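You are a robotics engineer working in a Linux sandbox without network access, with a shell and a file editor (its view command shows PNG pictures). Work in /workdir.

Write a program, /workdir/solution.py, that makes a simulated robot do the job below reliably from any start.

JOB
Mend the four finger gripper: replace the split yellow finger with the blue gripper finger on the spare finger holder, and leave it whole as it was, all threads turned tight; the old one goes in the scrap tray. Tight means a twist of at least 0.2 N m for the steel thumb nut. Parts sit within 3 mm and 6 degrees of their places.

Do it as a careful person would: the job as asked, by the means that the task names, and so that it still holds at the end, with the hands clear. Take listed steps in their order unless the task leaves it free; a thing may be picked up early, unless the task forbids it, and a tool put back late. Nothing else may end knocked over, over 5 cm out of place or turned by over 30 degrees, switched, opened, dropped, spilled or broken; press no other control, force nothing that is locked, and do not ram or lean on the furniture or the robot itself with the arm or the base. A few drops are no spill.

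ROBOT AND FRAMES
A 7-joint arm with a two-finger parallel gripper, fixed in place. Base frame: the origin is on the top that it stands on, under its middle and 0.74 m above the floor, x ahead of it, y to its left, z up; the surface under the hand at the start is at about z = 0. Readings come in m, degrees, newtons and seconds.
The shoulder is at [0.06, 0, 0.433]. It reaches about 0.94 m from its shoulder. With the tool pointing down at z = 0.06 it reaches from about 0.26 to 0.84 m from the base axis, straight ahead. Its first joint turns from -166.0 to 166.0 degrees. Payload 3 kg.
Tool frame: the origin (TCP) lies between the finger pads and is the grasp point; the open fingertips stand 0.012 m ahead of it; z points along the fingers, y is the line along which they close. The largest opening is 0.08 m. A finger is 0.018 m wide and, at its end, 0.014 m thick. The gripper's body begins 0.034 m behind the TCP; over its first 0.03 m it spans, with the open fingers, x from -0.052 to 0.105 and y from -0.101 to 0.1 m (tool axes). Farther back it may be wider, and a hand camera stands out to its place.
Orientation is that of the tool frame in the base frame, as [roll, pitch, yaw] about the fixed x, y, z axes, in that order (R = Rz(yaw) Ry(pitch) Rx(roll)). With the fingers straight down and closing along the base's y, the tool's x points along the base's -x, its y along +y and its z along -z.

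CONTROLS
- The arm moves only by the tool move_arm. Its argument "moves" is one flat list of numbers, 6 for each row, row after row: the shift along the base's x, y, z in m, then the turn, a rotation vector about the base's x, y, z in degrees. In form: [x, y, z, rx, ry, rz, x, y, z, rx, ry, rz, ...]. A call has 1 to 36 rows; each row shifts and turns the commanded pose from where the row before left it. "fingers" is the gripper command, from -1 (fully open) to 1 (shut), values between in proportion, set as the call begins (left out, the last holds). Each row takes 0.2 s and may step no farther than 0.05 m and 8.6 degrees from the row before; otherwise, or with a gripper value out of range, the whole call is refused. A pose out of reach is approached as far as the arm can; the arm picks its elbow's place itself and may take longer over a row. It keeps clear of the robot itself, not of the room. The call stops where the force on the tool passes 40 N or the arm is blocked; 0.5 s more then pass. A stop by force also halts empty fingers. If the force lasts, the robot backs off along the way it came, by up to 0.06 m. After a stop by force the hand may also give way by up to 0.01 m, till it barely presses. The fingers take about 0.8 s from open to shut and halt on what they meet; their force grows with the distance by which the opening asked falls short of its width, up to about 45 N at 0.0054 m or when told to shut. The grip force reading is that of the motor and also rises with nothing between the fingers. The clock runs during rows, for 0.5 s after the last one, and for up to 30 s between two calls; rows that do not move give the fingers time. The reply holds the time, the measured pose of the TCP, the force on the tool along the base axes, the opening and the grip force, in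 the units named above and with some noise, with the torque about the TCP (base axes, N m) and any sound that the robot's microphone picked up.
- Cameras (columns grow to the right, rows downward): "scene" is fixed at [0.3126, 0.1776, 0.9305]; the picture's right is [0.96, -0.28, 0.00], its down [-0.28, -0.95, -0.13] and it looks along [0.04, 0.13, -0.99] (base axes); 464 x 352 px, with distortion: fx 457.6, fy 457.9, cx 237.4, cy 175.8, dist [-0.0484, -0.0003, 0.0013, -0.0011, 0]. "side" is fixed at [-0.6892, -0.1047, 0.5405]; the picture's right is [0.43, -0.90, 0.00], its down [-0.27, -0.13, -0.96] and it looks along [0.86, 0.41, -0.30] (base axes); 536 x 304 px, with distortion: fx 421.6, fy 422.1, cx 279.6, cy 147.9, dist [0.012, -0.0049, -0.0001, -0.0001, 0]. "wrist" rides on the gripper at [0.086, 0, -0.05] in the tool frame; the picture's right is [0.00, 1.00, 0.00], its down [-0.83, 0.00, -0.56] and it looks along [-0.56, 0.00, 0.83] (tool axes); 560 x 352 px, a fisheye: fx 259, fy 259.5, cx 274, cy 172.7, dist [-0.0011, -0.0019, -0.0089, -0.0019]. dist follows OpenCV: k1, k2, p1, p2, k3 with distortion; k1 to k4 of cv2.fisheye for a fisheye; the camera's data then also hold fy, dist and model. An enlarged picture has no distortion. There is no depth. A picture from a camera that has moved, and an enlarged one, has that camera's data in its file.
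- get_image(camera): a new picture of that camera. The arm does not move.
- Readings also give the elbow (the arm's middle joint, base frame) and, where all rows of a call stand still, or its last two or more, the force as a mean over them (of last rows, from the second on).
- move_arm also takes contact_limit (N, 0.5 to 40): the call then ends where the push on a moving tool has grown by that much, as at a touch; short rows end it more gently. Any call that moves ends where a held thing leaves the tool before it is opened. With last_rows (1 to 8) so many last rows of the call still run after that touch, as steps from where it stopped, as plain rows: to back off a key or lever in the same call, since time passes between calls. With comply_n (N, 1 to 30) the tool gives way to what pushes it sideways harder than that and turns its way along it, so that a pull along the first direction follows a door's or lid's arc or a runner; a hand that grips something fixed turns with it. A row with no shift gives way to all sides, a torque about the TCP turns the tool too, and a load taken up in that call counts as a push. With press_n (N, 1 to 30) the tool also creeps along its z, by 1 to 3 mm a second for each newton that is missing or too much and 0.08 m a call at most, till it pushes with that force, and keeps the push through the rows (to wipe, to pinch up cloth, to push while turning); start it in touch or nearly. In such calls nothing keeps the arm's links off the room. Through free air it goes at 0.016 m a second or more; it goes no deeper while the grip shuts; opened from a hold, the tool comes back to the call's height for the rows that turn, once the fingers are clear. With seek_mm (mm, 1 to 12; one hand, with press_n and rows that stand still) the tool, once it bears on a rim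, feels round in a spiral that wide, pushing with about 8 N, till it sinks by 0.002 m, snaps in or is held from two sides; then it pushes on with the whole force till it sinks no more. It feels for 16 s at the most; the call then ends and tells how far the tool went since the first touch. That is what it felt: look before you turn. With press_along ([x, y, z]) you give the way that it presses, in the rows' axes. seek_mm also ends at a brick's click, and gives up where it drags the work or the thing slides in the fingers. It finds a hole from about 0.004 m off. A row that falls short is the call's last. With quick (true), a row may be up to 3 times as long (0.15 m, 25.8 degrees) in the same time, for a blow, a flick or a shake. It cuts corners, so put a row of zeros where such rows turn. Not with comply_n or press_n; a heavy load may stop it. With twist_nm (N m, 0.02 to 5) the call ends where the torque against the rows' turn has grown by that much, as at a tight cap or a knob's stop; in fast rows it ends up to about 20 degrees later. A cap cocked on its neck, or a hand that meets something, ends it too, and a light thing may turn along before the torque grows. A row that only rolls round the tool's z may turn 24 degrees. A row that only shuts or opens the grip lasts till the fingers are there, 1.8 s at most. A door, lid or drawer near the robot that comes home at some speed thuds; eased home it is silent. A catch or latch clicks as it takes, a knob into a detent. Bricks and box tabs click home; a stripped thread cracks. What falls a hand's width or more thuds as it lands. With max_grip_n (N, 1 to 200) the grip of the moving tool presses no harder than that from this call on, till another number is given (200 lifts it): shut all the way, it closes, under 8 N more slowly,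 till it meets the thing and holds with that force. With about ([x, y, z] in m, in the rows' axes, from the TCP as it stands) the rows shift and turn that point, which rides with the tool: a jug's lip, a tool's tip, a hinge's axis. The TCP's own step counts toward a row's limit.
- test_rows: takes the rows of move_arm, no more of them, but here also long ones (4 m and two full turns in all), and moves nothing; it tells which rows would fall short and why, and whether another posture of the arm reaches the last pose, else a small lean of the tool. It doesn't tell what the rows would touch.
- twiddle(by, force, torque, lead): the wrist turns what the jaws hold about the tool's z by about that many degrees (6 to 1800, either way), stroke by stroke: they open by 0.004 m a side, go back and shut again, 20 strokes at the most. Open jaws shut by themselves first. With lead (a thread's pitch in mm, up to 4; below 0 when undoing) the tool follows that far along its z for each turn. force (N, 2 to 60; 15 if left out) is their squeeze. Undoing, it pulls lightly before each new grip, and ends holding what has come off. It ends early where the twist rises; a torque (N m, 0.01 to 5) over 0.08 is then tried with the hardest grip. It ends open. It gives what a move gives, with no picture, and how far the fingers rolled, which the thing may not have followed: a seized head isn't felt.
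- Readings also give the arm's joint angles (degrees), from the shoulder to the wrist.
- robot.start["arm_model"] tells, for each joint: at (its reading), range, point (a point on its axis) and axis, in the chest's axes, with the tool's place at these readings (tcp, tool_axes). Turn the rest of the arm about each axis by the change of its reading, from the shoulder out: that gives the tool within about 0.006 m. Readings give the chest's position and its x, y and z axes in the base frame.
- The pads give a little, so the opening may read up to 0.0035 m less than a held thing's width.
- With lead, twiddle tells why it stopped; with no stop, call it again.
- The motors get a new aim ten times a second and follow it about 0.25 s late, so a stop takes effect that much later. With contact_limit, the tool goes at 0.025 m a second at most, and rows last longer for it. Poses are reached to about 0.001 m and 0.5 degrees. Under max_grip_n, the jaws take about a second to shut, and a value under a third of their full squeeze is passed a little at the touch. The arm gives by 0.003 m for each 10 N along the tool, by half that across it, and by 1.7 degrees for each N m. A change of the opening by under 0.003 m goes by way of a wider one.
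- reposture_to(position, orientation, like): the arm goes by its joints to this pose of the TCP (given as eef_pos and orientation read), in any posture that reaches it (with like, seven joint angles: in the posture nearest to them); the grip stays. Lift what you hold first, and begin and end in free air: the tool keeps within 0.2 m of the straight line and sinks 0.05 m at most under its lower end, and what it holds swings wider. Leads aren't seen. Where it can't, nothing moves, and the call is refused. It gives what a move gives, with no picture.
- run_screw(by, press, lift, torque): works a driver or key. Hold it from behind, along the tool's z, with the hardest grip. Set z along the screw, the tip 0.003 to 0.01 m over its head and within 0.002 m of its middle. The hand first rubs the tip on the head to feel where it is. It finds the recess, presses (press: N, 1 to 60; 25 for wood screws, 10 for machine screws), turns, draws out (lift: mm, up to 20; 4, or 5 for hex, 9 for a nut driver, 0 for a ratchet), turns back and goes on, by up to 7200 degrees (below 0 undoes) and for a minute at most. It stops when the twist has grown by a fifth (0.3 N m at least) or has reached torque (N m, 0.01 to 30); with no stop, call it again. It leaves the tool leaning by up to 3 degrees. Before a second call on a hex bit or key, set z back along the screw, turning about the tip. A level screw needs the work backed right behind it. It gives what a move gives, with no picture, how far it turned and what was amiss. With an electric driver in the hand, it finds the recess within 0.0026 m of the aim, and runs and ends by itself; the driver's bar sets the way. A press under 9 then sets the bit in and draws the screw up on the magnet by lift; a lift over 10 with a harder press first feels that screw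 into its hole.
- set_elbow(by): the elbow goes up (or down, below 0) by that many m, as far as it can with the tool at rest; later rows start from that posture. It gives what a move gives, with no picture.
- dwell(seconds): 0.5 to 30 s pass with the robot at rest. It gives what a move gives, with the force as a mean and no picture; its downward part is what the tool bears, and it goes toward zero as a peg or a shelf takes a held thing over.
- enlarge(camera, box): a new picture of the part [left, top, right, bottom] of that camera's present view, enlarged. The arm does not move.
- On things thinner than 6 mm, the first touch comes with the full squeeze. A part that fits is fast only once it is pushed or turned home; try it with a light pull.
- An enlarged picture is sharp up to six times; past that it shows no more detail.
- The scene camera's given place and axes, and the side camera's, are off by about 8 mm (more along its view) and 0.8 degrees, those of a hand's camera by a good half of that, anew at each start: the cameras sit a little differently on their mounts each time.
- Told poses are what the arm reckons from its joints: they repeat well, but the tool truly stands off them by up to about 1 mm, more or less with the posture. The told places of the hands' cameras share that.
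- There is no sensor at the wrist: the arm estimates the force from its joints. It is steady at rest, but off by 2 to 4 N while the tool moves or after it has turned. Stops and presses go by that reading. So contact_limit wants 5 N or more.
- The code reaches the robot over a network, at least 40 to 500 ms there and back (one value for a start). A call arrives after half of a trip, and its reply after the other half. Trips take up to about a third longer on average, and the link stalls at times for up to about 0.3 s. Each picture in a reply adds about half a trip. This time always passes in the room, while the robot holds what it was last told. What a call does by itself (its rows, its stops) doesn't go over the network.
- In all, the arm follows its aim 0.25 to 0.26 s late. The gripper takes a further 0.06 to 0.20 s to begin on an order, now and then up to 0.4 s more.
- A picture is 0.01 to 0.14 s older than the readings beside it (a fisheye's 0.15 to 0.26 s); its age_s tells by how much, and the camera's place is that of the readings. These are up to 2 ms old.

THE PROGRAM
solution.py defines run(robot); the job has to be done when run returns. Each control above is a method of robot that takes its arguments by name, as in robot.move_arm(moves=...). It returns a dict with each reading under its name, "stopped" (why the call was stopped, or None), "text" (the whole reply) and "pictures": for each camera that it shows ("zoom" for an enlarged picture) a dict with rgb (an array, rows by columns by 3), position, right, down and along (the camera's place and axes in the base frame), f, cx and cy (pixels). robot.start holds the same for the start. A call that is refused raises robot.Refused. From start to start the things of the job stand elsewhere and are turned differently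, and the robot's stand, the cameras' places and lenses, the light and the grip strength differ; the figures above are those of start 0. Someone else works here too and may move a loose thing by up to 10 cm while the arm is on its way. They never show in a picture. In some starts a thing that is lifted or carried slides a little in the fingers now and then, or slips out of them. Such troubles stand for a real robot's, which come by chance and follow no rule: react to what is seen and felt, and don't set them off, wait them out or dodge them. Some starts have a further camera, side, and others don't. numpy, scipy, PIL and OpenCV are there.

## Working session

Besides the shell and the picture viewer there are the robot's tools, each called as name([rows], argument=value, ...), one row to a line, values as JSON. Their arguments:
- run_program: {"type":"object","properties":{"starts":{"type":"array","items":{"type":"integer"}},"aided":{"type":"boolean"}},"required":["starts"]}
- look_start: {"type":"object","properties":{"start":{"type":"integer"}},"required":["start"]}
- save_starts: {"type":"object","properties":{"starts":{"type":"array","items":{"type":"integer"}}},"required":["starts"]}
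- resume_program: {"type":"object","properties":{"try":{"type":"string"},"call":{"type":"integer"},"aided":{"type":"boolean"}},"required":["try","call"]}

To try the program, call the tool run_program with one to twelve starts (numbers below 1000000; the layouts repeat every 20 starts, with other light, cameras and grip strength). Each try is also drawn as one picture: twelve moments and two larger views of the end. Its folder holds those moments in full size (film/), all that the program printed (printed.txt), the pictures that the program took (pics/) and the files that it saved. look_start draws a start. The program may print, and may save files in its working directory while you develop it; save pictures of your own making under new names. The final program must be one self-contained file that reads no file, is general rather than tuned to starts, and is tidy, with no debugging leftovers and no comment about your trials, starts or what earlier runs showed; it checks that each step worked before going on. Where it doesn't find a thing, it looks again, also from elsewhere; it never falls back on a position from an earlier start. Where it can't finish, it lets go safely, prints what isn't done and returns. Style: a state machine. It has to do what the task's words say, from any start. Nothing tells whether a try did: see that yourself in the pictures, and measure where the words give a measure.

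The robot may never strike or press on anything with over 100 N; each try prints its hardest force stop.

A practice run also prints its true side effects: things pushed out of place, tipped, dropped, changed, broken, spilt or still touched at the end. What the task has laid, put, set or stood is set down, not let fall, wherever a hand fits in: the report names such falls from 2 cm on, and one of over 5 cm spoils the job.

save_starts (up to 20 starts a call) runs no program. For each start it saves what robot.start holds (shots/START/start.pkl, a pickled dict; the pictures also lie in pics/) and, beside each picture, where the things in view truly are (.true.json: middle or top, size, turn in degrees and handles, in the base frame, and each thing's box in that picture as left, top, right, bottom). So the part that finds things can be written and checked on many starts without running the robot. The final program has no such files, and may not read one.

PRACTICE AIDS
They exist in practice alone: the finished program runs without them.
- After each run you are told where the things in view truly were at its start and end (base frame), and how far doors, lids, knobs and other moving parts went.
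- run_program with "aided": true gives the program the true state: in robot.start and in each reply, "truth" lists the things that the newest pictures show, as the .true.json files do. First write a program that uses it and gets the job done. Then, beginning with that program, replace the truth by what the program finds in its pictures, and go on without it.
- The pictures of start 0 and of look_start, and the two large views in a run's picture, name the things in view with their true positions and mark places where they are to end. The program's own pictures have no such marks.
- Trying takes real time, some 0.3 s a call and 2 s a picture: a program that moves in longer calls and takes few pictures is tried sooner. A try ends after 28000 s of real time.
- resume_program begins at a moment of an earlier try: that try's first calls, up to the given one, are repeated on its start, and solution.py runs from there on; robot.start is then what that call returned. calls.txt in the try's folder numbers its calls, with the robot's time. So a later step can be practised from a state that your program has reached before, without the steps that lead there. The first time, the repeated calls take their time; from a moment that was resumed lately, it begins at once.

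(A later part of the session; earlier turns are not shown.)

View /workdir/runs/059_start575/film.png

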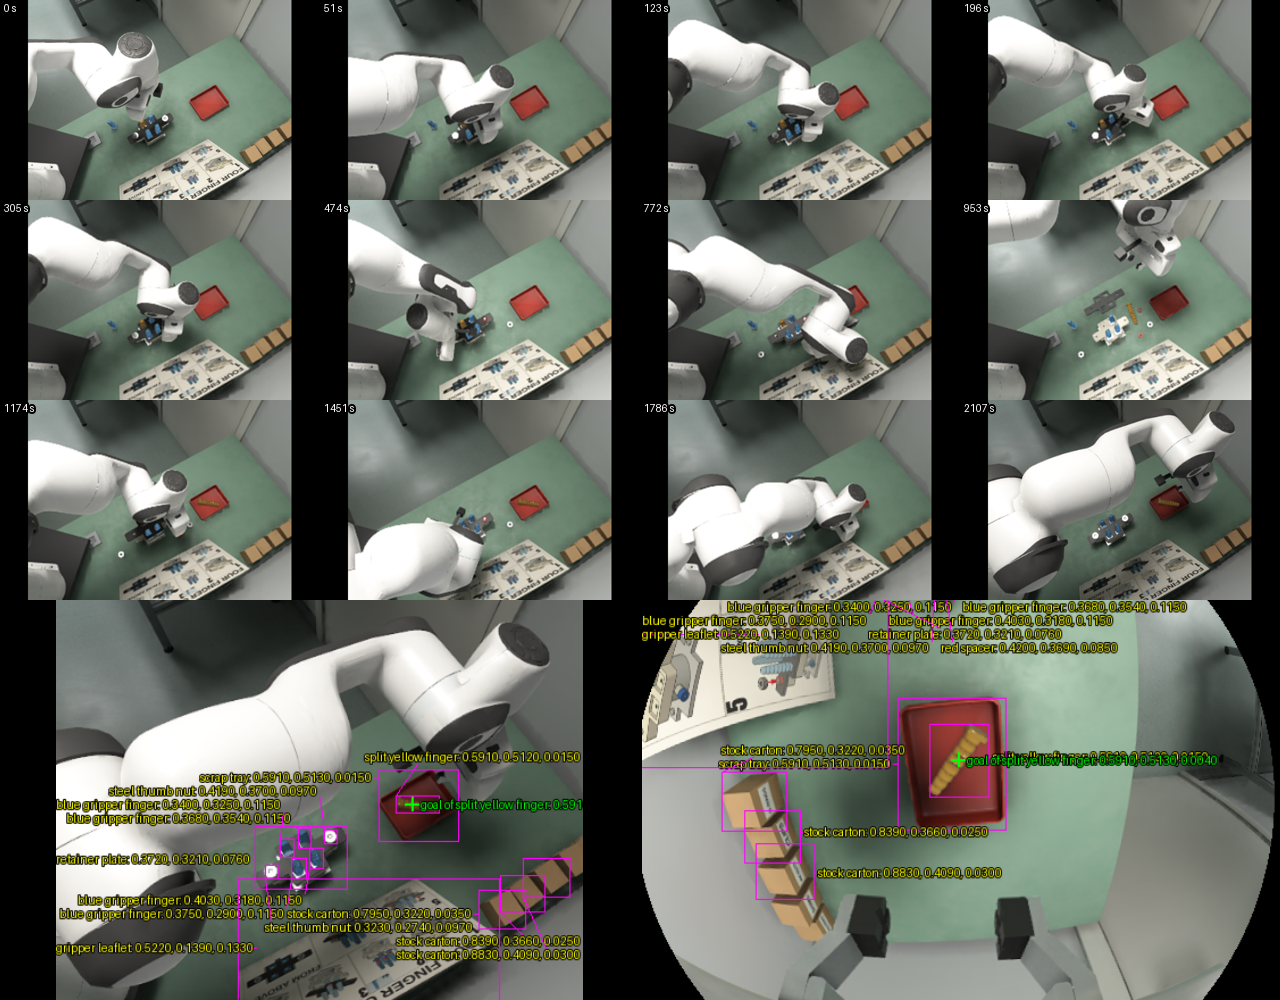

